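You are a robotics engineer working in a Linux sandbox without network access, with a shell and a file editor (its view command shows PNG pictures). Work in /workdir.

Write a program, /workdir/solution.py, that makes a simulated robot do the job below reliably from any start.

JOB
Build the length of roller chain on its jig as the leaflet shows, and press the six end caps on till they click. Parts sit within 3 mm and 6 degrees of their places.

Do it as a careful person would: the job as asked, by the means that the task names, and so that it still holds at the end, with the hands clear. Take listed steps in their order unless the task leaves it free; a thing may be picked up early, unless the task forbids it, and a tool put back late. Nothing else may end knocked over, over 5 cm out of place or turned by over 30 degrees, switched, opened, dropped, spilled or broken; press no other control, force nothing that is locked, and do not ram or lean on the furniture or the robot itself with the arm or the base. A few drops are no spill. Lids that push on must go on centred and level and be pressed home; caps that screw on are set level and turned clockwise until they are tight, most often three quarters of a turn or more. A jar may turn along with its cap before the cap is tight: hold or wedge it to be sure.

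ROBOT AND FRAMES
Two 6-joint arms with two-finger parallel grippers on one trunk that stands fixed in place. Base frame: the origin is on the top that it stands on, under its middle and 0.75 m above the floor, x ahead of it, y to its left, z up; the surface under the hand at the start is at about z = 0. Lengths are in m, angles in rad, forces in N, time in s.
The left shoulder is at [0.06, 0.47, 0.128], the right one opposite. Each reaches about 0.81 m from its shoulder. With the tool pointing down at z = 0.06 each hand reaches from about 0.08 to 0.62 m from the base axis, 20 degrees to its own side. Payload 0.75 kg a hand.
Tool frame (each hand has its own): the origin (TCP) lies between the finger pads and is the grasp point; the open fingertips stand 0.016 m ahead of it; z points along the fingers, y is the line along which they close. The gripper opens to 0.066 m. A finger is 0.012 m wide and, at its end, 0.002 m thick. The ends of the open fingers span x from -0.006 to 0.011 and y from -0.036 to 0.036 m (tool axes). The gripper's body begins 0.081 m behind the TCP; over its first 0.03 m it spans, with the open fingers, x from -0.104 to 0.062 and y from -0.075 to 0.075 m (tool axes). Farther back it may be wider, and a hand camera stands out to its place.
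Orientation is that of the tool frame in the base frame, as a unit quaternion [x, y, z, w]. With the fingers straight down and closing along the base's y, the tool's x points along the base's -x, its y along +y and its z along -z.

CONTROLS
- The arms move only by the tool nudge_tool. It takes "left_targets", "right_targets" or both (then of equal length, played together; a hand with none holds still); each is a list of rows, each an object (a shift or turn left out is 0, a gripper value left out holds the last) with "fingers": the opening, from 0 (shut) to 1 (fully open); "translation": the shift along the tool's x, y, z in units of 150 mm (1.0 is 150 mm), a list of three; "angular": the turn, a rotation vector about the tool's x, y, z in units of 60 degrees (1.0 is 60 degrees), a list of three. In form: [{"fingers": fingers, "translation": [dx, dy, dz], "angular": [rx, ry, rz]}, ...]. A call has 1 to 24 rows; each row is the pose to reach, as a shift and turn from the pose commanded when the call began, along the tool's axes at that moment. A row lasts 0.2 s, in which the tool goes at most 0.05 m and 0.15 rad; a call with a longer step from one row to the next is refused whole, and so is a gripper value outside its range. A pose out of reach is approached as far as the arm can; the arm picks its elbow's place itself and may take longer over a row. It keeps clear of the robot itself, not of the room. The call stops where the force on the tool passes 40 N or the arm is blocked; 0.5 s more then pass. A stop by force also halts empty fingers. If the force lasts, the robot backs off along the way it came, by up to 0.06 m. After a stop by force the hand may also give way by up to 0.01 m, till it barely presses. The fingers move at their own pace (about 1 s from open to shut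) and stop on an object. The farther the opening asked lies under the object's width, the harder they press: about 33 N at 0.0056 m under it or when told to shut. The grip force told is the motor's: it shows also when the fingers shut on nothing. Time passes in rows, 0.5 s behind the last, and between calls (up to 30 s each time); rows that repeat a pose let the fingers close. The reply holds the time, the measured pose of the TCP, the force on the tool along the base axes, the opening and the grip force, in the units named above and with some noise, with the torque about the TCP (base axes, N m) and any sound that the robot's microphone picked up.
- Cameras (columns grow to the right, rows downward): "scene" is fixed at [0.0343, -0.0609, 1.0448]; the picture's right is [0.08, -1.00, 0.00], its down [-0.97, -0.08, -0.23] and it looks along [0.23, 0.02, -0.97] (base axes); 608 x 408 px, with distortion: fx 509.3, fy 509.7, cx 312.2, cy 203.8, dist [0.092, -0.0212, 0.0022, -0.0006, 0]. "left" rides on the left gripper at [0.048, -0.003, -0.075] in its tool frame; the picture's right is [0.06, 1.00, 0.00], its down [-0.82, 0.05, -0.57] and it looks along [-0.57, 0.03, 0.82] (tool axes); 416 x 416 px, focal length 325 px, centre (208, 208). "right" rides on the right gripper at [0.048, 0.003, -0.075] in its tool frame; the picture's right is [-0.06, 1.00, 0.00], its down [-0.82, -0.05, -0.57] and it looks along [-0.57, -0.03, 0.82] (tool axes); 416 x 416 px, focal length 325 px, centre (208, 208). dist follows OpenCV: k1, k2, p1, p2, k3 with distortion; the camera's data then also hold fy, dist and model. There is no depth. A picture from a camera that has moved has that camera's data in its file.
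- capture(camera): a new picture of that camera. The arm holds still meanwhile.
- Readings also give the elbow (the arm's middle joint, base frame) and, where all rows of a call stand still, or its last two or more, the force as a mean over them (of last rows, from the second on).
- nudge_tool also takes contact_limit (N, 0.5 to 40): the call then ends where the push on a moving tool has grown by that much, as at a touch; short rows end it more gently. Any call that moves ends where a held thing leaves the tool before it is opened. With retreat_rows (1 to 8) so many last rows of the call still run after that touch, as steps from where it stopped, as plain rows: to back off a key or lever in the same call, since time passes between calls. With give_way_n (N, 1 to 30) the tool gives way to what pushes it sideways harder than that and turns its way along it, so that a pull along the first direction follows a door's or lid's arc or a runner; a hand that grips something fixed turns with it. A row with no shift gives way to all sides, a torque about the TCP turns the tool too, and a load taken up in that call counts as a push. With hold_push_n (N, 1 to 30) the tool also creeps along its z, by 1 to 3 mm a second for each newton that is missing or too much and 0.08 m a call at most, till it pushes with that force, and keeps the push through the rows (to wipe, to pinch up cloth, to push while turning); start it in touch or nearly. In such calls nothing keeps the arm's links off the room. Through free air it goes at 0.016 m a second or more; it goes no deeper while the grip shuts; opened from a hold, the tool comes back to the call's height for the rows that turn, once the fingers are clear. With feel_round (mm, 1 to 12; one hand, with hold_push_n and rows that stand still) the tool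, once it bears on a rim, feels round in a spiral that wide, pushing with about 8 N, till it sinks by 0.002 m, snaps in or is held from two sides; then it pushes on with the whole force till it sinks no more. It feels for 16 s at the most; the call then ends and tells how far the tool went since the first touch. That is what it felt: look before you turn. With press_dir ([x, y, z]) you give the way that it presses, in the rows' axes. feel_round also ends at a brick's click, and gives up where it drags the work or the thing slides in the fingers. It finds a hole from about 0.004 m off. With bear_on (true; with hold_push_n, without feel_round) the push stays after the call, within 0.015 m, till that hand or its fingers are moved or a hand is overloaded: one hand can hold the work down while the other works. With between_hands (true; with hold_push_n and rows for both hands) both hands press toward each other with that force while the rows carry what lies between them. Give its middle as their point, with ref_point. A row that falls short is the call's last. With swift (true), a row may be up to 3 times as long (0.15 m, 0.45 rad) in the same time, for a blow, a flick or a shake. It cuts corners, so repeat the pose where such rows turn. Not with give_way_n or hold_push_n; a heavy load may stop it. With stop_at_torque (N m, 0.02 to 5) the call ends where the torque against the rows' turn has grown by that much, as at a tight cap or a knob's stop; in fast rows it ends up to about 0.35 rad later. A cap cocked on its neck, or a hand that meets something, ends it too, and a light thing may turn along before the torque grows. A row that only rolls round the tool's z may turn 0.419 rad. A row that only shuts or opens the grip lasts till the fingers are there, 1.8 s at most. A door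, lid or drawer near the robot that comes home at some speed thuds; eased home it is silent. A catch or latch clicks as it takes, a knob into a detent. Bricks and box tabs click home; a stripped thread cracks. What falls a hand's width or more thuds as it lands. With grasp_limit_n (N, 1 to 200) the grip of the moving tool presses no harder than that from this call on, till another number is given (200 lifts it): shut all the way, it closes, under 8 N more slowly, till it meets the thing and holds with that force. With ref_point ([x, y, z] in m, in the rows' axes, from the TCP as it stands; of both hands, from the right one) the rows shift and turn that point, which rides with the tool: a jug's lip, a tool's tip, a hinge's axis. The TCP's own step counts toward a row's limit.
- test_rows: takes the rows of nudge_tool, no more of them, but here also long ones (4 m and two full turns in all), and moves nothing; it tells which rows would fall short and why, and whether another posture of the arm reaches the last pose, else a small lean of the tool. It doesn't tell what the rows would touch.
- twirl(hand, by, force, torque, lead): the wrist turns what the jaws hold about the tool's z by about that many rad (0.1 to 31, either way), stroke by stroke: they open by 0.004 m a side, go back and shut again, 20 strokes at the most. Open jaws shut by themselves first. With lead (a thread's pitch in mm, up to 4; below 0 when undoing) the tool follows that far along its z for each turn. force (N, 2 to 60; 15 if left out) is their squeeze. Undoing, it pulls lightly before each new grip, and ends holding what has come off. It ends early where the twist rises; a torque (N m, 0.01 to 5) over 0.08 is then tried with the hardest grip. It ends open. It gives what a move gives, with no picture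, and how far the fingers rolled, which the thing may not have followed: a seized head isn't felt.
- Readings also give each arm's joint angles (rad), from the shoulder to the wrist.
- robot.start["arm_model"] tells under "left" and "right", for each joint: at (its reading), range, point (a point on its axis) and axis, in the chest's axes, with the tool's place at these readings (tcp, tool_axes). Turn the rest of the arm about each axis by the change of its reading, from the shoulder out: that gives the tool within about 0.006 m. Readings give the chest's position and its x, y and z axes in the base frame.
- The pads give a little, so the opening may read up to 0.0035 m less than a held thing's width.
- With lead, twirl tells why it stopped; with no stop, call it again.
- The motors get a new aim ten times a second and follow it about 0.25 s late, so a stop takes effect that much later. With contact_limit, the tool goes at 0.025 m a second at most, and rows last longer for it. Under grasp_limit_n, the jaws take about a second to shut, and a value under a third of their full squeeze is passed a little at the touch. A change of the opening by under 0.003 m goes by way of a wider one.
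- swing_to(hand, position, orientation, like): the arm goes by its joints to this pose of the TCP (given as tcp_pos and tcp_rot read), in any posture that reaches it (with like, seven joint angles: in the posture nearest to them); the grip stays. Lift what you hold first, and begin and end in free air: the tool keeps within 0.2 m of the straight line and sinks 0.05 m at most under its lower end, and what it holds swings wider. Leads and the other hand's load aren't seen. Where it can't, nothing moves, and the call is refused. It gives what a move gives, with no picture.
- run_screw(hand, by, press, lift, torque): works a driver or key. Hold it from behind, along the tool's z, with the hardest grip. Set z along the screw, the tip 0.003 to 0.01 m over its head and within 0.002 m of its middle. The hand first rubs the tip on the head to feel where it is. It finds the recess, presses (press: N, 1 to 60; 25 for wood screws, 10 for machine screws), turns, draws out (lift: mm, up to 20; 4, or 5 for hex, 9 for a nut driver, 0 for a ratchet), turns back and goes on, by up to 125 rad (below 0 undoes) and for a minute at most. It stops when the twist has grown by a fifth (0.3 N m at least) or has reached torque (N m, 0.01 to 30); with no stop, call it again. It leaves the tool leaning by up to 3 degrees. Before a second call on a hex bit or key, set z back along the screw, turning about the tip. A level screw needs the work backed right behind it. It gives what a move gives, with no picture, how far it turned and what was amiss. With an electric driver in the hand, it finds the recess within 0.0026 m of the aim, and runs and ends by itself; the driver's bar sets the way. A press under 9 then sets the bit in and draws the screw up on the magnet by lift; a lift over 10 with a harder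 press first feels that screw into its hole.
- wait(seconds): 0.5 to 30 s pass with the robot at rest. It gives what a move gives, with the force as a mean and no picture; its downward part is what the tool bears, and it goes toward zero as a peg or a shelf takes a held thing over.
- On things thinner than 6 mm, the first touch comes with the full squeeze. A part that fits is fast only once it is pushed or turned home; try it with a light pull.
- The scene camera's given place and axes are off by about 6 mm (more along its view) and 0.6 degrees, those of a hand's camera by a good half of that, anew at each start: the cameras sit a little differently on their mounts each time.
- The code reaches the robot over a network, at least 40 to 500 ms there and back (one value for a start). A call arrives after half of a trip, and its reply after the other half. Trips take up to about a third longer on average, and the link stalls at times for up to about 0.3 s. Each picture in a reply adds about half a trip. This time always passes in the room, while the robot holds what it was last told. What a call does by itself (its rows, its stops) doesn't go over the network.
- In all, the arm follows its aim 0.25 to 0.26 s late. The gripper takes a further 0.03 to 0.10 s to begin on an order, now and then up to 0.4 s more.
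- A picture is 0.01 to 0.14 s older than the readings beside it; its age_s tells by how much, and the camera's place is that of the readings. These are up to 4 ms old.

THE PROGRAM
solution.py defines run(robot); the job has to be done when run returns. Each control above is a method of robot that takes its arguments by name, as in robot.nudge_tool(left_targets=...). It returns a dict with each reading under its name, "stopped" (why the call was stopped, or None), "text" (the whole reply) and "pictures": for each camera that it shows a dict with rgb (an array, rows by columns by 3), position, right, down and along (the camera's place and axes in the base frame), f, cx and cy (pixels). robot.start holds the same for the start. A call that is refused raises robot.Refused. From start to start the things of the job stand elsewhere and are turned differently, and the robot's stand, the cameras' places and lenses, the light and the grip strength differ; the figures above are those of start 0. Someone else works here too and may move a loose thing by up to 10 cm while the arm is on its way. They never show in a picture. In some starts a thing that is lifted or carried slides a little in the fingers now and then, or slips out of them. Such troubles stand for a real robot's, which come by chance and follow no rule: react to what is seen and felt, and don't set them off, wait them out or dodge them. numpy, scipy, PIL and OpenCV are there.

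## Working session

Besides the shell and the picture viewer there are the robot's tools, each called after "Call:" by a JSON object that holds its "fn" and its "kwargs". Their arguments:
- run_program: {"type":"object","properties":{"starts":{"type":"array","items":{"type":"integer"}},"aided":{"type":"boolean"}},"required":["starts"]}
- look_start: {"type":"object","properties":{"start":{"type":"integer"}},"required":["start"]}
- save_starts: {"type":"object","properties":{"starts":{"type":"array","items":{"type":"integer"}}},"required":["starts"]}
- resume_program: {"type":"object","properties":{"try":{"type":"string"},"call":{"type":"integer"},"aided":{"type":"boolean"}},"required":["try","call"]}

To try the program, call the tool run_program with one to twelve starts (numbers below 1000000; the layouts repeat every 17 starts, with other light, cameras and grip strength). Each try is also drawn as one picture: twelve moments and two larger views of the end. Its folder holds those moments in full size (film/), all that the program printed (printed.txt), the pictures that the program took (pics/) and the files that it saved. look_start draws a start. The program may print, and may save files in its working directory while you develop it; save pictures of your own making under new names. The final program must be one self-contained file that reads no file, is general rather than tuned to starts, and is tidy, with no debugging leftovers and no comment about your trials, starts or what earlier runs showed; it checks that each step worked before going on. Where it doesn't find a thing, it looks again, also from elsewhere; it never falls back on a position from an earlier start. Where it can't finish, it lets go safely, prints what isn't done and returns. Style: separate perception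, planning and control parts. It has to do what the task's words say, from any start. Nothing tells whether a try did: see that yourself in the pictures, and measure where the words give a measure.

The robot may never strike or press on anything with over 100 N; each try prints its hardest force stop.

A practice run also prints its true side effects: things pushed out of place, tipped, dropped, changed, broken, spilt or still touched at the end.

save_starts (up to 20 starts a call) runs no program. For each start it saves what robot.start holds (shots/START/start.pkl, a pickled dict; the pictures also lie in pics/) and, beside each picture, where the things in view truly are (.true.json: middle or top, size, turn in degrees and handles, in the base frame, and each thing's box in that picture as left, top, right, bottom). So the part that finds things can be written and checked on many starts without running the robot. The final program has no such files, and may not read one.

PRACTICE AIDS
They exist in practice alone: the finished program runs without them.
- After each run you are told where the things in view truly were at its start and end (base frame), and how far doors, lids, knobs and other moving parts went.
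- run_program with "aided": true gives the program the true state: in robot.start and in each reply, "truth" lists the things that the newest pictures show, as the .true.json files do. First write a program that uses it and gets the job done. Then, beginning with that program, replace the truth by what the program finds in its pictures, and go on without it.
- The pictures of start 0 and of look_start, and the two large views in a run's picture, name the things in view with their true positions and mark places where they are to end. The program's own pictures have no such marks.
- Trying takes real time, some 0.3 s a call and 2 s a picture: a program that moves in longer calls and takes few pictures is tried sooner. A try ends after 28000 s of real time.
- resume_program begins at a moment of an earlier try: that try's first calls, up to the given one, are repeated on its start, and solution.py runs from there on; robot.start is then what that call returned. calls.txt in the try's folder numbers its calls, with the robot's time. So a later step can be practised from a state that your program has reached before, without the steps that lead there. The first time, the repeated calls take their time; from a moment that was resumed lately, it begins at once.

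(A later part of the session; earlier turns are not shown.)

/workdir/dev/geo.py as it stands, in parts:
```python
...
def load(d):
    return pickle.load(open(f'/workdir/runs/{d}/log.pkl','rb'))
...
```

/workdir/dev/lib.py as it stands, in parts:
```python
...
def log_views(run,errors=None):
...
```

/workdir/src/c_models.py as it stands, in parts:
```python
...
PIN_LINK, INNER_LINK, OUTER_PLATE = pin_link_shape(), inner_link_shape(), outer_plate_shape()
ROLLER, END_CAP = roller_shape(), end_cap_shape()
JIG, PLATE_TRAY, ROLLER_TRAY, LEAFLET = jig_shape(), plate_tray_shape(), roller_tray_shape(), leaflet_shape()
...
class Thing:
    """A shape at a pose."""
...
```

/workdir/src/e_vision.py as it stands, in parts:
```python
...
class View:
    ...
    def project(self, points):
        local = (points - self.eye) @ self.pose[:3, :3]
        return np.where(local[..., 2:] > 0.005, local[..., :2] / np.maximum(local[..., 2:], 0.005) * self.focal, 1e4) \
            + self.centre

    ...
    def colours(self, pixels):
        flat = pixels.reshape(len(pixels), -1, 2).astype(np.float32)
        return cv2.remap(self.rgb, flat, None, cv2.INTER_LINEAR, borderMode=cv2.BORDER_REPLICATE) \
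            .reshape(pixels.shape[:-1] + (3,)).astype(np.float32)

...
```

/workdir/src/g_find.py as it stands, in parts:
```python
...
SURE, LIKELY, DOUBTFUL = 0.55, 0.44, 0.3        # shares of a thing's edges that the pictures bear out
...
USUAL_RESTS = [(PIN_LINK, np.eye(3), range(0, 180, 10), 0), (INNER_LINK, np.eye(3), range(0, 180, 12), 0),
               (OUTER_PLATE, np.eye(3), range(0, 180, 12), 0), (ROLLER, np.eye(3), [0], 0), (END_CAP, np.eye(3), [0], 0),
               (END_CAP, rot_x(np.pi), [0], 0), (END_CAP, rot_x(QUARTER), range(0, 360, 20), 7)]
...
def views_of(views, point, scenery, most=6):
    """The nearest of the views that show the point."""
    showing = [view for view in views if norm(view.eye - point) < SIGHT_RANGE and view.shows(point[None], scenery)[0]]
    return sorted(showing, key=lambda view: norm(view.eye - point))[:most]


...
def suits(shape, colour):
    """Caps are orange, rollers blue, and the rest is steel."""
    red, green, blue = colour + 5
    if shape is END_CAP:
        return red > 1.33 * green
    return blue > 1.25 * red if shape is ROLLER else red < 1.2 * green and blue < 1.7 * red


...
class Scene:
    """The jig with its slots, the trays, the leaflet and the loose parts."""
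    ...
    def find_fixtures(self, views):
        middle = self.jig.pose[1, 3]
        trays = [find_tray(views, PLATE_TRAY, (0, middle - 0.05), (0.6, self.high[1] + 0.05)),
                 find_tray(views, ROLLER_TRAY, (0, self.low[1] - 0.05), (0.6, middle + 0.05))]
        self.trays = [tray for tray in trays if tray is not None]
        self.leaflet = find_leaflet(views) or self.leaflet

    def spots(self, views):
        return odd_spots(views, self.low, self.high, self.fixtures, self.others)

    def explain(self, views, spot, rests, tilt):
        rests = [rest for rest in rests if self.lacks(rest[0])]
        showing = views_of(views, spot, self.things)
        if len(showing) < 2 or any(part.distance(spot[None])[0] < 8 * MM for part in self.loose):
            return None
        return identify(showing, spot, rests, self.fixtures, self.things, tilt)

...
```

```bash
cd /workdir; cat src/j_hand.py src/k_job.py dev/devwrap.py
```

```text
# ======================================================================================================
# Control: what a hand can do
# ======================================================================================================

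PARKED = np.array([0.29, 0.45, 0.3])
LOOK_HEIGHT = 0.205
PAD_GIVE = 1.2 * MM
ENTRY_DIP = 7 * MM
# Where to try next, beside the slot, when a part doesn't go on.
ENTRY_SHIFTS = np.vstack([np.zeros((2, 3)), 1.6 * MM * circle(np.arange(6) * 60 * DEG),
                          3 * MM * circle(np.arange(8) * 45 * DEG)])


class Setback(Exception):
    """A step didn't work out."""


def expect(condition, complaint):
    if not condition:
        raise Setback(complaint)


def feet(shape, T):
    """The points of a part that first meet the jig or the pins when it comes down to this pose."""
    return np.array([[x * MM, 0, shape.high[2] * (T[2, 2] < -0.5)] for x in ([0] if shape.round else [PIN_X, -PIN_X])])


class Hand(Arm):
    """An arm that looks about, takes parts up and puts them down."""

    def __init__(self, rig, kinematics):
        super().__init__(rig, kinematics)
        self.held = self.grasp = None       # the part in the fingers, as a Thing in the tool's frame, and how it is held
        self.parked = False

    def rise(self):
        postures = rise(self.kin, self.q, hand_balls(self.opening, self.held), CLEAR_HEIGHT + 0.01)
        if len(postures) > 2:
            expect(self.follow(in_rows(self.kin, postures, 0.012)), 'stopped on the way up')

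    def travel(self, q, things, opening=FULL_OPENING):
        self.parked = False
        self.rise()
        path = route(self.kin, self.q, q, hand_balls(self.opening if self.held else opening, self.held), things)
        expect(path is not None, 'no free way')
        expect(self.follow(path, None if self.held else opening), 'stopped on the way')

    def come_down(self, T, things, opening):
        """Travels to above this pose and goes straight down to it."""
        q = self.kin.solve(T)
        expect(q is not None, 'out of reach')
        postures = rise(self.kin, q, hand_balls(opening, self.held), CLEAR_HEIGHT + 0.01)[::-1]
        self.travel(postures[0], things, opening)
        expect(self.follow(in_rows(self.kin, postures, 0.015)), 'stopped on the way down')

    def park(self, things):
        if not self.parked:
            self.travel(self.kin.solve(pose(PARKED * [1, -self.kin.sign, 1], hand_turn(0, 0))), things)
            self.parked = True

    def look_at(self, target, things, earlier, height=LOOK_HEIGHT, **options):
        """A list with a view of the target from a new side; empty if there is no place to look from."""
        self.rise()
        earlier = [view for view in earlier if norm(view.eye - target) < SIGHT_RANGE and view.shows(target[None])[0]]
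        q = viewpoint(self.kin, self.q, target, height, things, earlier, **options)
        if q is None or route(self.kin, self.q, q, hand_balls(FULL_OPENING), things) is None:
            return []
        self.travel(q, things)
        return [self.look()]

    def look_round(self, target, things, count=2):
        views = []
        for _ in range(count):
            views += self.look_at(target, things, views, tilts=(14, 26, 38))
        return views

    def settle(self, goal, points, above=4 * MM, below=0.0):
        """Comes to just above the goal, aims the points at their places and lowers them to it, or beyond."""
        expect(self.line(shifted(goal, (above + 6 * MM) * UP), 6 * MM) and self.line(shifted(goal, above * UP), 2 * MM),
               'stopped close to the goal')
        self.aim(goal, points, dip=True)
        expect(self.dip(shifted(goal, -below * UP), points), 'stopped at the goal')

    def take(self, goal, grasp, shape):
        """Closes the open fingers on the part at this pose of the tool."""
        pads = grasp.pinch + np.outer([0.5, -0.5], [0, max(grasp.width, 0.03), 0])
        self.settle(goal, pads)
        miss = self.miss(goal, pads).mean(0)
        if abs(miss[2]) > 1.5 * MM or norm(miss) > 2.5 * MM:
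            self.aim(goal, pads, dip=True)
            self.dip(goal, pads)
        wide = self.opening
        self.set_fingers(0)
        note('take', 'miss', self.miss(goal, pads).mean(0) * 1000, 'open', self.opening * 1000)
        if abs(self.opening + PAD_GIVE - grasp.width) > 2.5 * MM:
            self.set_fingers(wide)
            raise Setback('the fingers closed to %.1f mm' % (self.opening / MM))
        self.held, self.grasp = Thing(shape, inverse(grasp.pose)), grasp

    def still_holds(self):
        return self.held is not None and abs(self.opening + PAD_GIVE - self.grasp.width) < 4 * MM

    def check_hold(self):
        """Looks how the part lies in the fingers."""
        expect(self.still_holds(), 'the part has left the fingers')
        seen = in_hand(self.look(), self.held, self.grasp.pinch)
        note('in hand', round(seen.share, 2), to_twist(seen.pose @ self.grasp.pose @ pose(self.grasp.pinch)) * [1000, 1000, 1000, 57, 57, 57] - np.r_[self.grasp.pinch, 0, 0, 0] * 1000)
        expect(seen.share > DOUBTFUL, 'the part does not show in the fingers')
        self.held = seen

    def goal(self, T, height=0.0):
        """The tool's pose that puts the held part so far above this pose."""
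        return shifted(T, height * UP) @ inverse(self.held.pose)

    def height_over(self, T):
        """How far the held part's highest foot is above where this pose has it."""
        own = feet(self.held.shape, T)
        return (carry(self.tool @ self.held.pose, own) - carry(T, own))[:, 2].max()

    def bring(self, site, hold, things):
        """Brings the held part over the site. Returns the hold there for the part as it now lies in the fingers."""
        self.come_down(self.goal(hold.pose, site.lift), things, self.opening)
        self.check_hold()
        hold = site.try_hold(self.kin, hold.pose, inverse(self.held.pose), hold.opening, 2 * MM)
        expect(hold.pose is not None, 'the part lies badly in the fingers')
        return hold

    def enter(self, T, depth):
        """Starts the held part on the pins, or in the holes, that begin so far above this pose."""
        for shift in ENTRY_SHIFTS:
            points, entry = carry(self.held.pose, feet(self.held.shape, T)), shifted(T, shift + depth * UP)
            self.settle(self.goal(entry), points, 3 * MM, ENTRY_DIP)
            self.check_hold()
            note('enter', shift * 1000, 'height', self.height_over(entry) * 1000, self.miss(self.goal(entry), points) * 1000)
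            if self.height_over(entry) < -ENTRY_DIP / 2:
                return
            self.line(shifted(self.tool, 12 * MM * UP), 4 * MM)
            self.check_hold()
        raise Setback('the part does not go on')

    def lower(self, T, height):
        """Slides the held part down to this height above the pose, as long as it follows."""
        start = self.height_over(T)
        for level in np.linspace(start, height, max(int(np.ceil((start - height) / 0.025)), 0) + 1)[1:]:
            free = self.line(self.goal(T, level), 4 * MM, touching=True)
            note('lower', level * 1000, self.miss(self.goal(T, level), carry(self.held.pose, feet(self.held.shape, T)))[0] * 1000)
            if not free or self.height_over(T) > level + 8 * MM:
                break

    def press(self, goal):
        """Presses beyond the goal, harder each time, till a click is heard. Returns whether it was."""
        for beyond in np.arange(2, 15, 3) * MM:
            if self.rig.clicks or not self.line(shifted(goal, -beyond * UP), 2 * MM, touching=True):
                break
            note('press', beyond * 1000, self.miss(goal, np.zeros((1, 3)))[0] * 1000)
        return self.rig.clicks > 0

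    def release(self, opening):
        self.send([self.q] * 2, touching=True)
        self.set_fingers(opening)
        self.held = None
        self.rise()


# ======================================================================================================
# The job
# ======================================================================================================

# What to keep clear of before the table has been seen: the parts, and wherever the leaflet and the wall may be.
UNSEEN_PARTS = Thing(block_shape('parts', 700, 1400, 165), pose([0.3, 0, 0]))
UNSEEN_LEAFLET = Thing(block_shape('leaflet', 300, 640, 340), pose([0.41, 0, 0], rot_y(12 * DEG)) @ pose([0.15, 0, 0]))
WALL = block_shape('wall', 1500, 200, 1000)
SWEEP = [(0.45, 0.54), (0.3, 0.54), (0.21, 0.54), (0.21, 0.42), (0.3, 0.42), (0.45, 0.42), (0.45, 0.3), (0.3, 0.3),
         (0.17, 0.33), (0.07, 0.28), (0.15, 0.18), (0.3, 0.18), (0.45, 0.18), (0.45, 0.06), (0.3, 0.06), (0.15, 0.06)]
MOST_SETBACKS, MOST_SEARCHES = 14, 3


class Job:
    def __init__(self, robot):
        self.robot, self.rig = robot, Rig(robot, Hand)
        self.hands = self.rig.arms
        self.kins = [hand.kin for hand in self.hands]
        self.scene = None
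        self.shunned = []           # the poses of the tool at which something went wrong
        self.latest = None          # the part that was last set down on its way, and its slot
        self.chance = np.random.default_rng(0)

    def obstacles(self, unsure=False):
        if self.scene is None:
            return [UNSEEN_PARTS, UNSEEN_LEAFLET, Thing(WALL, pose([0.3, 0.72, 0]))]
        return self.scene.things + [Thing(WALL, pose([0.3, self.scene.jig.pose[1, 3] + 0.78, 0]))] \
            + [UNSEEN_PARTS] * unsure + [UNSEEN_LEAFLET] * (self.scene.leaflet is None)

    def use(self, kin):
        """The hand of this arm, once the other one is out of its way."""
        for hand in self.hands:
            if hand.kin is not kin:
                hand.park(self.obstacles())
        return self.hands[self.kins.index(kin)]

    def look_over(self, targets, views):
        """Adds a view of each target, taken by the nearer hand."""
        for kin in self.kins:
            for target in targets:
                if (target[1] < 0) == (kin.side == 'right'):
                    views += self.use(kin).look_at(target, self.obstacles(True), views)

    def calibrate(self, views):
        """Finds the jig and the arms' errors, with more views of the jig from all sides."""
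        sightings = [(view, local) for view in views if abs(view.eye[1]) < 0.35
                     for local in [sight_jig(view)] if local is not None]
        expect(sightings, 'the jig does not show')
        for kin, turn in itertools.product(self.kins, range(9)):
            jig = rough_calibration(sightings, self.kins)
            for view in views:
                view.place(view.nudge)
            for view in self.use(kin).look_at(carry(jig.pose, [0.02 * (-1) ** turn, 0, 0.02]), self.obstacles(),
                                              [view for view in views if view.kin is kin],
                                              LOOK_HEIGHT + 0.045 * (turn % 3 == 2), tilts=(5, 20, 35, 48), roll_worth=0.5):
                views.append(view)
                sightings += [(view, local) for local in [sight_jig(view)] if local is not None]
        jig = rough_calibration(sightings, self.kins)
        fine_calibration(views, [jig], self.kins)
        scene = Scene(jig)
        scene.find_fixtures(views)
        fine_calibration(views, scene.fixtures, self.kins)
        shares = [support([view for view, _ in sightings if view.kin is kin], jig)[0] for kin in self.kins]
        note('calibrated', len(sightings), shares, jig.pose[:3, 3] * 1000, heading(jig.pose) / DEG)
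        expect(min(shares) > SURE, 'the views of the jig do not agree')
        self.scene = Scene(jig)
        note('errors', {kin.side: kin.errors.tolist() for kin in self.kins}, jig.pose.tolist())

    def survey(self):
        """Finds out where everything is."""
        jitter = self.chance.uniform(-0.02, 0.02, 2) * bool(self.scene)
        views = []
        self.look_over([np.r_[(spot + jitter) * [1, side], 0] for side in (1, -1) for spot in SWEEP], views)
        if self.scene is None:
            self.calibrate(views)
        scene = self.scene
        scene.loose, self.latest = [], None
        scene.find_fixtures(views)
        scene.find_parts(views)
        for _ in range(MOST_SEARCHES):
            note('found', [sum(part.shape is step[0] for part in scene.loose) for step in STEPS], len(scene.trays))
            if scene.complete:
                break
            self.look_over([spot for spot in scene.spots(views)[:4] for _ in range(2)] + scene.blind_spots(views)[:6], views)
            scene.find_parts(views)
            scene.find_odd_parts(views)

    def plan(self, slots):
        """The next move, planned for the part as it shows from close by."""
        move = plan_step(self.kins, self.scene, slots, self.obstacles(), self.shunned, self.latest)
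        expect(move is not None, 'no %s can be reached' % slots[0].shape.name)
        views = self.use(move.kin).look_round(move.part.middle, self.obstacles())
        strays = self.scene.strays(views)
        expect(not strays, 'something has moved: ' + ', '.join(thing.shape.name for thing in strays))
        before = move.part.pose
        expect(self.scene.follow(views, move.part), 'the %s is not where it was' % move.part.shape.name)
        note('side', round(move.part.share, 2), to_twist(inverse(before) @ move.part.pose) * [1000, 1000, 1000, 57, 57, 57])
        if norm(carry(before, move.part.shape.corners) - carry(move.part.pose, move.part.shape.corners)).max() > 4 * MM:
            slot = move.slot
            move = plan_part(self.kins, move.part, slot, self.obstacles(), self.shunned)
            expect(move.kin is not None, 'the %s cannot be reached' % slot.shape.name)
            move.slot = slot
        return move

    def pick(self, hand, move):
        part, hold = move.part, move.start.hold(move.kin, move.grasp)
        grip = inverse(move.start.pose) @ hold.pose @ move.grasp.pose
        self.shunned.append((hand.side, part.pose @ grip))
        hand.come_down(shifted(part.pose @ grip, 0.028 * UP), self.obstacles(), hold.opening)
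        before = part.pose
        expect(self.scene.follow([hand.look()], part), 'the %s is not where it was' % part.shape.name)
        note('close', round(part.share, 2), to_twist(inverse(before) @ part.pose) * [1000, 1000, 1000, 57, 57, 57], part.middle * 1000)
        hand.take(part.pose @ grip, move.grasp, part.shape)
        self.scene.loose.remove(part)
        expect(hand.line(shifted(hand.tool, 0.028 * UP), 4 * MM), 'stopped while lifting')
        self.shunned.pop()

    def set_down(self, hand, site, hold):
        hold = hand.bring(site, hold, self.obstacles())
        hand.settle(hand.goal(hold.pose), carry(hand.held.pose, feet(site.shape, hold.pose)), below=1.5 * MM)
        part = Thing(site.shape, hold.pose)
        self.scene.loose.append(part)
        hand.release(hold.opening)
        return part

    def insert(self, hand, site, hold):
        slot = site.slot
        self.shunned.append((hand.side, hand.goal(hold.pose)))
        hold = hand.bring(site, hold, self.obstacles())
        self.rig.clicks = 0
        hand.enter(hold.pose, slot.depth)
        self.shunned.pop()
        slot.filled = True
        if slot.shape is END_CAP:
            slot.home = hand.press(hand.goal(hold.pose))
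        else:
            hand.lower(hold.pose, hold.short or -1.5 * MM)
        hand.release(hold.opening)

    def inspect(self, hand, slot):
        """Looks whether the slot's part is there and on its seat."""
        part = self.scene.height_in(hand.look_round(slot.middle, self.obstacles()), slot)
        note('inspect', slot.name, round(part.share, 2), (part.middle - slot.middle) * 1000, part.pose[:2, 2] * 57)
        slot.filled = part.share > DOUBTFUL
        if slot.shape is not END_CAP:
            slot.home = part.middle[2] - slot.middle[2] < 2.5 * MM
        expect(slot.filled, '%s is not in its place' % slot.name)
        return part

    def fill(self, slots):
        move = self.plan(slots)
        hand = self.use(move.kin)
        note('MOVE', move.slot.name, hand.side, round(move.cost, 1), move.part.middle * 1000, 'slot' if move.end.slot else move.end.pose[:3, 3] * 1000, 'w', move.grasp.width * 1000, 'lean', np.arccos(-move.grasp.pose[2, 2]) / DEG)
        self.pick(hand, move)
        hold = move.end.hold(move.kin, move.grasp)
        if move.end.slot is None:
            self.latest = self.set_down(hand, move.end, hold), move.slot
        else:
            self.insert(hand, move.end, hold)
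            self.inspect(hand, move.slot)

    def recover(self):
        """Gets the hands free and empty."""
        for hand in self.hands:
            hand.send([hand.q] * 2, touching=True)
            if hand.still_holds():
                hand.rise()
                site, hold = nearest_wayside(hand.kin, hand.held, hand.grasp, hand.tool, self.obstacles())
                expect(site is not None, 'no place to set the %s down' % hand.held.shape.name)
                self.set_down(hand, site, hold)
            hand.held = None
            hand.rise()

    def build(self):
        self.survey()
        for shape, *_ in STEPS:
            while True:
                slots = [slot for slot in self.scene.slots if slot.shape is shape and not slot.filled]
                if not slots:
                    break
                self.fill(slots)

    def run(self):
        for _ in range(MOST_SETBACKS):
            try:
                self.recover()
                self.build()
                break
            except (Setback, self.robot.Refused) as setback:
                print('Looking again:', setback)
                note('SETBACK')
        for hand in self.hands:
            hand.park(self.obstacles())
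        undone = [slot.name for slot in self.scene.slots if not slot.home] if self.scene else ['the whole chain']
        print('Not done: ' + ', '.join(undone) if undone else 'The chain is built.')


def run(robot):
    Job(robot).run()


# ---- development logging (not part of the final program) ----
import pickle as _pickle, time as _time, traceback as _traceback
_run = run


class _Logged:
    def __init__(self, robot):
        self._robot, self.start, self.Refused = robot, robot.start, robot.Refused
        self._file, self.count = open('log.pkl', 'wb'), 0
        self._put('start', {}, robot.start)
        globals()['DEV'] = self

    def _put(self, name, arguments, reply):
        reply = dict(reply)
        reply['pictures'] = {k: dict(p, rgb=cv2.imencode('.png', np.asarray(p['rgb'], np.uint8))[1].tobytes())
                             for k, p in reply.get('pictures', {}).items()}
        if reply.get('truth'): self.truth = reply['truth']
        _pickle.dump((name, arguments, reply), self._file); self._file.flush()

    def __getattr__(self, name):
        def call(**arguments):
            reply = getattr(self._robot, name)(**arguments)
            self.count += 1
            self._put(name, arguments, reply)
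            if reply.get('stopped') or 'out of reach' in reply['text']:
                note('   !!', reply.get('stopped'), [l for l in reply['text'].split('\n') if 'out of reach' in l])
            if reply.get('heard'): note('   heard', reply['heard'])
            return reply
        return call


_notes = None


def note(*a):
    global _notes
    if _notes is None: _notes = open('notes.txt', 'w')
    print('#%d' % DEV.count, *a, file=_notes, flush=True)


def run(robot):
    np.set_printoptions(suppress=True, linewidth=200, precision=1)
    t0, c0 = _time.time(), _time.process_time()
    logged = _Logged(robot)
    try: _run(logged)
    except Exception: note(_traceback.format_exc()); raise
    finally: print('calls %d real %.0f cpu %.0f' % (logged.count, _time.time() - t0, _time.process_time() - c0))
```

```bash
cd /workdir; cat dev/lib.py; echo ------; cat dev/x9.py; echo ------; cat dev/x5.py; echo -----; cat dev/rp.py; echo ----; cat dev/nt.sh; ls runs | tail -8
```

```text
"""Loads the sources into this namespace, plus helpers for logs."""
import sys, glob, pickle, time, os
sys.path.insert(0,'/workdir/dev')
for _f in sorted(glob.glob('/workdir/src/*.py')): exec(compile(open(_f).read(),_f,'exec'))
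from geo import tile
note=lambda *a: None
np.set_printoptions(suppress=True,linewidth=200,precision=2)
CAL10 = dict(left=[2.9,-0.5,-1.3,1.4,0.5,0.7, -0.8,1.4,5.4,10.7,7.5,-3.5, 5.3,1.3,2.3,2.5,-5.5,0.1],
           right=[-2.7,1.3,0,0.5,-1.6,0.5, 10.6,-12.5,-2.5,-49.7,25.4,16.5, 2.3,1.9,1.2,-4.4,13.0,0.9])
def cam_pose(p):
    return pose(p['position'],Rotation.from_matrix(np.array([p['right'],p['down'],p['along']]).T).as_matrix())
def read_q(kin,r):
    s=kin.side
    return kin.refine(np.delete(r[s+'_joint angles'],2),np.array(r[s+'_tcp_pos']),Rotation.from_quat(r[s+'_tcp_rot']).as_matrix(),0.001)
def old_views(run,kins=None):
    L=pickle.load(open(f'/workdir/runs/{run}/log.pkl','rb'))
    if kins is None:
        kins={s:Kinematics(s) for s in SIDES}
        st=L[0][2] if 'left' in L[0][2].get('pictures',{}) else pickle.load(open('/workdir/shots/%s/start.pkl'%run.split('start')[1],'rb'))
        for s,k in kins.items(): k.given_mount=inverse(k.read_pose(read_q(k,st)))@cam_pose(st['pictures'][s])
    out=[]; last=L[0][2]
    for i,(n,kw,r) in enumerate(L):
        if n=='capture':
            s=kw['camera']
            if s=='scene': continue
            k=kins[s]; p=r['pictures'][s]; T=cam_pose(p)@inverse(k.given_mount)
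            v=View(p,k,k.refine(read_q(k,last),T[:3,3],T[:3,:3],0.0001),last[s+'_opening']); v.truth=r.get('truth'); v.n=i; v.opening=last[s+'_opening']; v.raw=p['rgb']; out.append(v)
        elif 'left_tcp_pos' in r: last=r
    return kins,out
def draw(v,things,k=1,scenery=None,mask=False,crop=None,label=None):
    im=cv2.resize(getattr(v,'raw',v.rgb),None,fx=k,fy=k,interpolation=cv2.INTER_CUBIC)
    if mask:
        m=cv2.resize(v.free,None,fx=k,fy=k,interpolation=cv2.INTER_NEAREST); im[cv2.morphologyEx(m,cv2.MORPH_GRADIENT,np.ones((2,2),np.uint8))>0]=(255,0,0)
    for t in things:
        for u in v.project(carry(t.pose,v.edges(t,things if scenery is None else scenery)[0])): cv2.circle(im,tuple(np.round(((u+0.5)*k-0.5)*16).astype(int)),8 if k<2 else 14,(0,255,0),-1,cv2.LINE_AA,4)
    if crop is not None:
        c=np.clip((v.project(np.array(crop[0]))*k).astype(int),crop[1]//2,416*k-crop[1]//2); h=crop[1]//2
        im=im[c[1]-h:c[1]+h,c[0]-h:c[0]+h]
    im=np.ascontiguousarray(im[::-1,::-1])
    cv2.putText(im,str(getattr(v,'n','')) if label is None else label,(3,14),0,0.5,(255,0,0),1)
    return im
def read_log(run,decode=True):
    d=run if os.path.isdir(run) else glob.glob(f'/workdir/runs/{run}*')[0]
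    f=open(d+'/log.pkl','rb'); L=[]
    while True:
        try: n,kw,r=pickle.load(f)
        except Exception: return L
        if decode:
            for p in r['pictures'].values(): p['rgb']=cv2.imdecode(np.frombuffer(p['rgb'],np.uint8),cv2.IMREAD_COLOR)
        L.append((n,kw,r))
def log_views(run,errors=None):
    L=read_log(run); st=L[0][2]; kins={s:Kinematics(s) for s in SIDES}; out=[]; last=st; truth={}
    for s,k in kins.items():
        k.given_mount=inverse(k.read_pose(read_q(k,st)))@cam_pose(st['pictures'][s])
        if errors is not None: k.errors=errors[s]
    for i,(n,kw,r) in enumerate(L):
        for t in r.get('truth') or []: truth[(t['name'],round(t['centre'][0]*100),round(t['centre'][1]*100))]=t
        if n=='capture' and kw['camera']!='scene':
            s=kw['camera']; k=kins[s]; p=r['pictures'][s]; T=cam_pose(p)@inverse(k.given_mount)
            v=View(p,k,k.refine(read_q(k,last),T[:3,3],T[:3,:3],0.0001),last[s+'_opening']); v.truth=r.get('truth'); v.n=i; v.raw=p['rgb']; out.append(v)
        elif 'left_tcp_pos' in r: last=r
    return kins,out,list(truth.values())
def top(a): return np.ascontiguousarray(a[::-1,::-1])
def survey(n):
    d=glob.glob(f'/workdir/runs/01[56]_start{n}')[0]
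    err,J=pickle.load(open(d+'/cal.pkl','rb'))
    kins,V,truth=log_views(d,err)
    return kins,V,truth,Thing(JIG,J)
def survey2(n):
    d=glob.glob(f'/workdir/runs/01[56]_start{n}')[0]
    err,P=pickle.load(open(f'/tmp/cal2_{n}.pkl','rb'))
    kins,V,truth=log_views(d,err)
    return kins,V,truth,[Thing(s,T) for s,T in zip((JIG,PLATE_TRAY,ROLLER_TRAY,LEAFLET),P)]
------
from lib import *
np.set_printoptions(precision=1); run='018_start10'
E,err,J=pickle.load(open(f'/tmp/hands_{run}.pkl','rb')); kins,V,truth=log_views(run,err); sc=Scene(Thing(JIG,J))
S=[v for v in V if 716<v.n<=792]; print(len(S))
for s in sc.slots[:2]: s.filled=True
sc.find_fixtures(S); print([(t.middle*1000,heading(t.pose)/DEG) for t in sc.trays])
for spot in sc.spots(S)[:45]:
    t0=time.time(); part=None if sc.complete else sc.explain(S,spot,USUAL_RESTS,0.01)
    if spot[1]<-0.1: print(spot*1000,part and (part.shape.name,part.middle*1000,round(part.share,2)),'%.1f'%(time.time()-t0))
    if part is not None and part.share>SURE: sc.loose.append(part)
print([t['centre'] for v in S[-3:] for t in v.truth if 'roller' in t['name']])
print(np.array(sc.spots(S)[:8])*1000)
tile([draw(v,sc.loose+sc.trays) for v in views_of(S,np.array([0.29,-0.23,0.02]),[])],3)
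------
from rp import *
run=sys.argv[1]; out=[]; J={}
def hook(m,robot):
    ih=m.in_hand; init=m.Job.__init__; ins=m.Job.insert; hi=m.Scene.height_in
    def i0(self,r): init(self,r); J['job']=self
    def i1(self,hand,site,hold): J['slot']=self.scene.slots.index(site.slot); J['first']=True; J['grasp']=hand.grasp.pose,hand.grasp.pinch,hand.grasp.width; return ins(self,hand,site,hold)
    def f(view,held,pinch):
        r=ih(view,held,pinch); out.append(dict(kind='hand',n=view.n,shape=held.shape.name,before=held.pose,held=r.pose,share=r.share,slot=J.get('slot'),first=J.get('first'),grasp=J.get('grasp'),filled=[s.filled for s in J['job'].scene.slots])); J['first']=False; return r
    def h(self,views,slot): out.append(dict(kind='inspect',n=[v.n for v in views],slot=self.slots.index(slot),filled=[s.filled for s in self.slots])); return hi(self,views,slot)
    m.in_hand=f; m.Job.__init__=i0; m.Job.insert=i1; m.Scene.height_in=h
m,job,V=replay(run,99999,hook)
pickle.dump((out,{k.side:k.errors for k in job.kins},job.scene.jig.pose),open(f'/tmp/hands_{run}.pkl','wb'))
-----
"""Replays a logged run through its own solution.py, up to a call number; keeps the job and all views."""
import sys,glob,pickle,os,cv2,numpy as np,types
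sys.path.insert(0,'/workdir/dev')
from geo import tile
class Done(BaseException): pass
class Replay:
    class Refused(Exception): pass
    def __init__(s,d,upto):
        s.f=open(d+'/log.pkl','rb'); s.count=-1; s.upto=upto; s.start=s.next()[2]
    def next(s):
        try: n,kw,r=pickle.load(s.f)
        except EOFError: raise Done()
        for p in r['pictures'].values(): p['rgb']=cv2.imdecode(np.frombuffer(p['rgb'],np.uint8),cv2.IMREAD_COLOR)
        s.count+=1; s.last=r; return n,kw,r
    def __getattr__(s,name):
        def call(**kw):
            if s.count>=s.upto: raise Done()
            n,k,r=s.next(); assert n==name,(s.count,n,name); return r
        return call
def replay(run,upto,hook=None):
    d=glob.glob(f'/workdir/runs/{run}*')[0]; src=open(d+'/solution.py').read().split('# ---- development logging')[0]
    m=types.ModuleType('sol'); sys.modules['sol']=m; exec(compile(src,'sol','exec'),m.__dict__); m.note=lambda *a:None
    robot=Replay(d,upto); views={}; look=m.Arm.look
    def lk(self):
        v=look(self); v.n=robot.count; v.truth=robot.last.get('truth'); v.raw=robot.last['pictures'][self.side]['rgb']; v.held=getattr(self,'held',None); views[v.n]=v; return v
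    m.Arm.look=lk
    if hook: hook(m,robot)
    job=m.Job(robot)
    try: job.run()
    except Done: pass
    return m,job,views
----
#!/bin/bash
# notes of a run, one line per note
python3 - "$@" <<'PY'
import sys,re,glob
t=open(glob.glob(f'/workdir/runs/{sys.argv[1]}*')[0]+'/notes.txt').read()
t=re.sub(r'\n \[',' [',t); t=re.sub(r'(\d\.\d\d)\d+',r'\1',t); t=re.sub(r' +',' ',t).replace('np.float64','').replace('[ ','[').replace(' ]',']')
print(t)
PY
016_start114
016_start115
016_start116
016_start117
016_start118
017_start111
018_start10
018_start115
```

```bash
cd /workdir/dev; cat > y1.py <<'EOF'
from lib import *
np.set_printoptions(precision=2); run='018_start10'
E,err,J=pickle.load(open(f'/tmp/hands_{run}.pkl','rb')); kins,V,truth=log_views(run,err); sc=Scene(Thing(JIG,J))
S=[v for v in V if 716<v.n<=792]
for s in sc.slots[:2]: s.filled=True
sc.find_fixtures(S)
for spot in sc.spots(S)[:45]:
    sh=views_of(S,spot,sc.things)
    if len(sh)<2: continue
    cols=np.array([view.colours(view.project(spot[None]))[0] for view in sh])
    col=np.median(cols,0)
    part=None if sc.complete else sc.explain(S,spot,USUAL_RESTS,0.01)
    if spot[1]<-0.1: print(spot*1000,col,'b/r %.2f r/g %.2f'%((col[2]+5)/(col[0]+5),(col[0]+5)/(col[1]+5)),[s.name for s in (ROLLER,END_CAP,PIN_LINK) if suits(s,col)],part and (part.shape.name,part.middle*1000,round(part.share,2)))
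    if abs(spot[1]+0.17)<0.01 and abs(spot[0]-0.317)<0.01: print(cols)
    if part is not None and part.share>SURE: sc.loose.append(part)
EOF
ls /tmp/*.pkl | head -50; time python y1.py
```

```text
/tmp/aims_018_start10.pkl
/tmp/aims_018_start115.pkl
/tmp/c10.pkl
/tmp/cal10.pkl
/tmp/cal2_102.pkl
/tmp/cal2_103.pkl
/tmp/cal2_104.pkl
/tmp/cal2_105.pkl
/tmp/cal2_106.pkl
/tmp/cal2_107.pkl
/tmp/cal2_108.pkl
/tmp/cal2_109.pkl
/tmp/cal2_110.pkl
/tmp/cal2_111.pkl
/tmp/cal2_112.pkl
/tmp/cal2_113.pkl
/tmp/cal2_114.pkl
/tmp/cal2_115.pkl
/tmp/cal2_116.pkl
/tmp/cal2_117.pkl
/tmp/cal2_118.pkl
/tmp/hands_018_start10.pkl
/tmp/hands_018_start115.pkl
/tmp/matches.pkl
/tmp/scene_102.pkl
/tmp/scene_103.pkl
/tmp/scene_104.pkl
/tmp/scene_105.pkl
/tmp/scene_106.pkl
/tmp/scene_107.pkl
/tmp/scene_108.pkl
/tmp/scene_109.pkl
/tmp/scene_110.pkl
/tmp/scene_111.pkl
/tmp/scene_112.pkl
/tmp/scene_113.pkl
/tmp/scene_114.pkl
/tmp/scene_115.pkl
/tmp/scene_116.pkl
/tmp/scene_117.pkl
/tmp/scene_118.pkl
/tmp/views.pkl
[ 266.51 -298.2    23.  ] [ 65.  71. 117.] b/r 1.74 r/g 0.92 ['roller'] ('roller', array([ 263.49, -300.36,   70.89]), np.float64(0.69))
[ 263.96 -233.47   23.  ] [57.5 62.  85.5] b/r 1.45 r/g 0.93 ['roller', 'pin link'] ('roller', array([ 259.8 , -235.39,   70.82]), np.float64(0.77))
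[ 323.66 -297.64   23.  ] [ 63.   69.5 100. ] b/r 1.54 r/g 0.91 ['roller', 'pin link'] ('roller', array([ 323.4, -297.2,   71.2]), np.float64(0.87))
[ 319.29 -232.51   23.  ] [58.5 62.5 89.5] b/r 1.49 r/g 0.94 ['roller', 'pin link'] ('roller', array([ 319.49, -232.16,   71.43]), np.float64(0.84))
[ 154.94 -177.71   23.  ] [255. 146.  68.] b/r 0.28 r/g 1.72 ['end cap'] ('end cap', array([ 154.11, -176.83,   24.09]), np.float64(0.86))
[ 317.36 -169.84   23.  ] [70. 70. 85.] b/r 1.20 r/g 1.00 ['pin link'] None
[[ 76.  84. 119.]
 [ 89.  96. 132.]
 [ 70.  70.  85.]
 [ 41.  44.  64.]
 [ 44.  48.  65.]]
[ 157.94 -242.26   23.  ] [253. 146.  72.] b/r 0.30 r/g 1.71 ['end cap'] ('end cap', array([ 157.86, -241.52,   24.34]), np.float64(0.84))
[ 162.18 -306.58   23.  ] [255. 160.  79.] b/r 0.32 r/g 1.58 ['end cap'] ('end cap', array([ 161.6 , -306.09,   24.05]), np.float64(0.85))
[ 209.19 -303.82   23.  ] [253.5 148.5  82.5] b/r 0.34 r/g 1.68 ['end cap'] ('end cap', array([ 208.6 , -303.39,   23.77]), np.float64(0.83))
[ 200.98 -174.61   23.  ] [254.  143.   67.5] b/r 0.28 r/g 1.75 ['end cap'] ('end cap', array([ 201.02, -174.09,   24.04]), np.float64(0.85))
[ 256.92 -174.56   23.  ] [ 84.   88.5 115.5] b/r 1.35 r/g 0.95 ['roller', 'pin link'] ('roller', array([ 255.93, -170.68,   71.16]), np.float64(0.86))
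[ 204.94 -239.23   23.  ] [250. 139.  69.] b/r 0.29 r/g 1.77 ['end cap'] ('end cap', array([ 204.55, -238.68,   24.21]), np.float64(0.84))
[ 277.68 -282.87   23.  ] [179.5 179.5 186.5] b/r 1.04 r/g 1.00 ['pin link'] None
[ 338.94 -191.75   23.  ] [147. 147. 151.] b/r 1.03 r/g 1.00 ['pin link'] None
[ 284.79 -240.01   23.  ] [199. 200. 204.] b/r 1.02 r/g 1.00 ['pin link'] None
[ 286.07 -350.61    7.  ] [123.5 105.5  96.5] b/r 0.79 r/g 1.16 ['pin link'] None
[ 266.62 -316.38   23.  ] [176. 177. 181.] b/r 1.03 r/g 0.99 ['pin link'] None
[ 256.   -253.76   23.  ] [162.  161.5 166.5] b/r 1.03 r/g 1.00 ['pin link'] None
[ 353.75 -219.4     7.  ] [134.5 110.   88.5] b/r 0.67 r/g 1.21 [] None
[ 248.75 -306.26   23.  ] [203. 205. 207.] b/r 1.02 r/g 0.99 ['pin link'] None
[ 298.33 -170.01   23.  ] [219. 220. 222.] b/r 1.01 r/g 1.00 ['pin link'] None
[ 360.39 -292.43    7.  ] [140. 112.  85.] b/r 0.62 r/g 1.24 [] None
real	0m25.465s
user	0m23.299s
sys	0m1.649s
```

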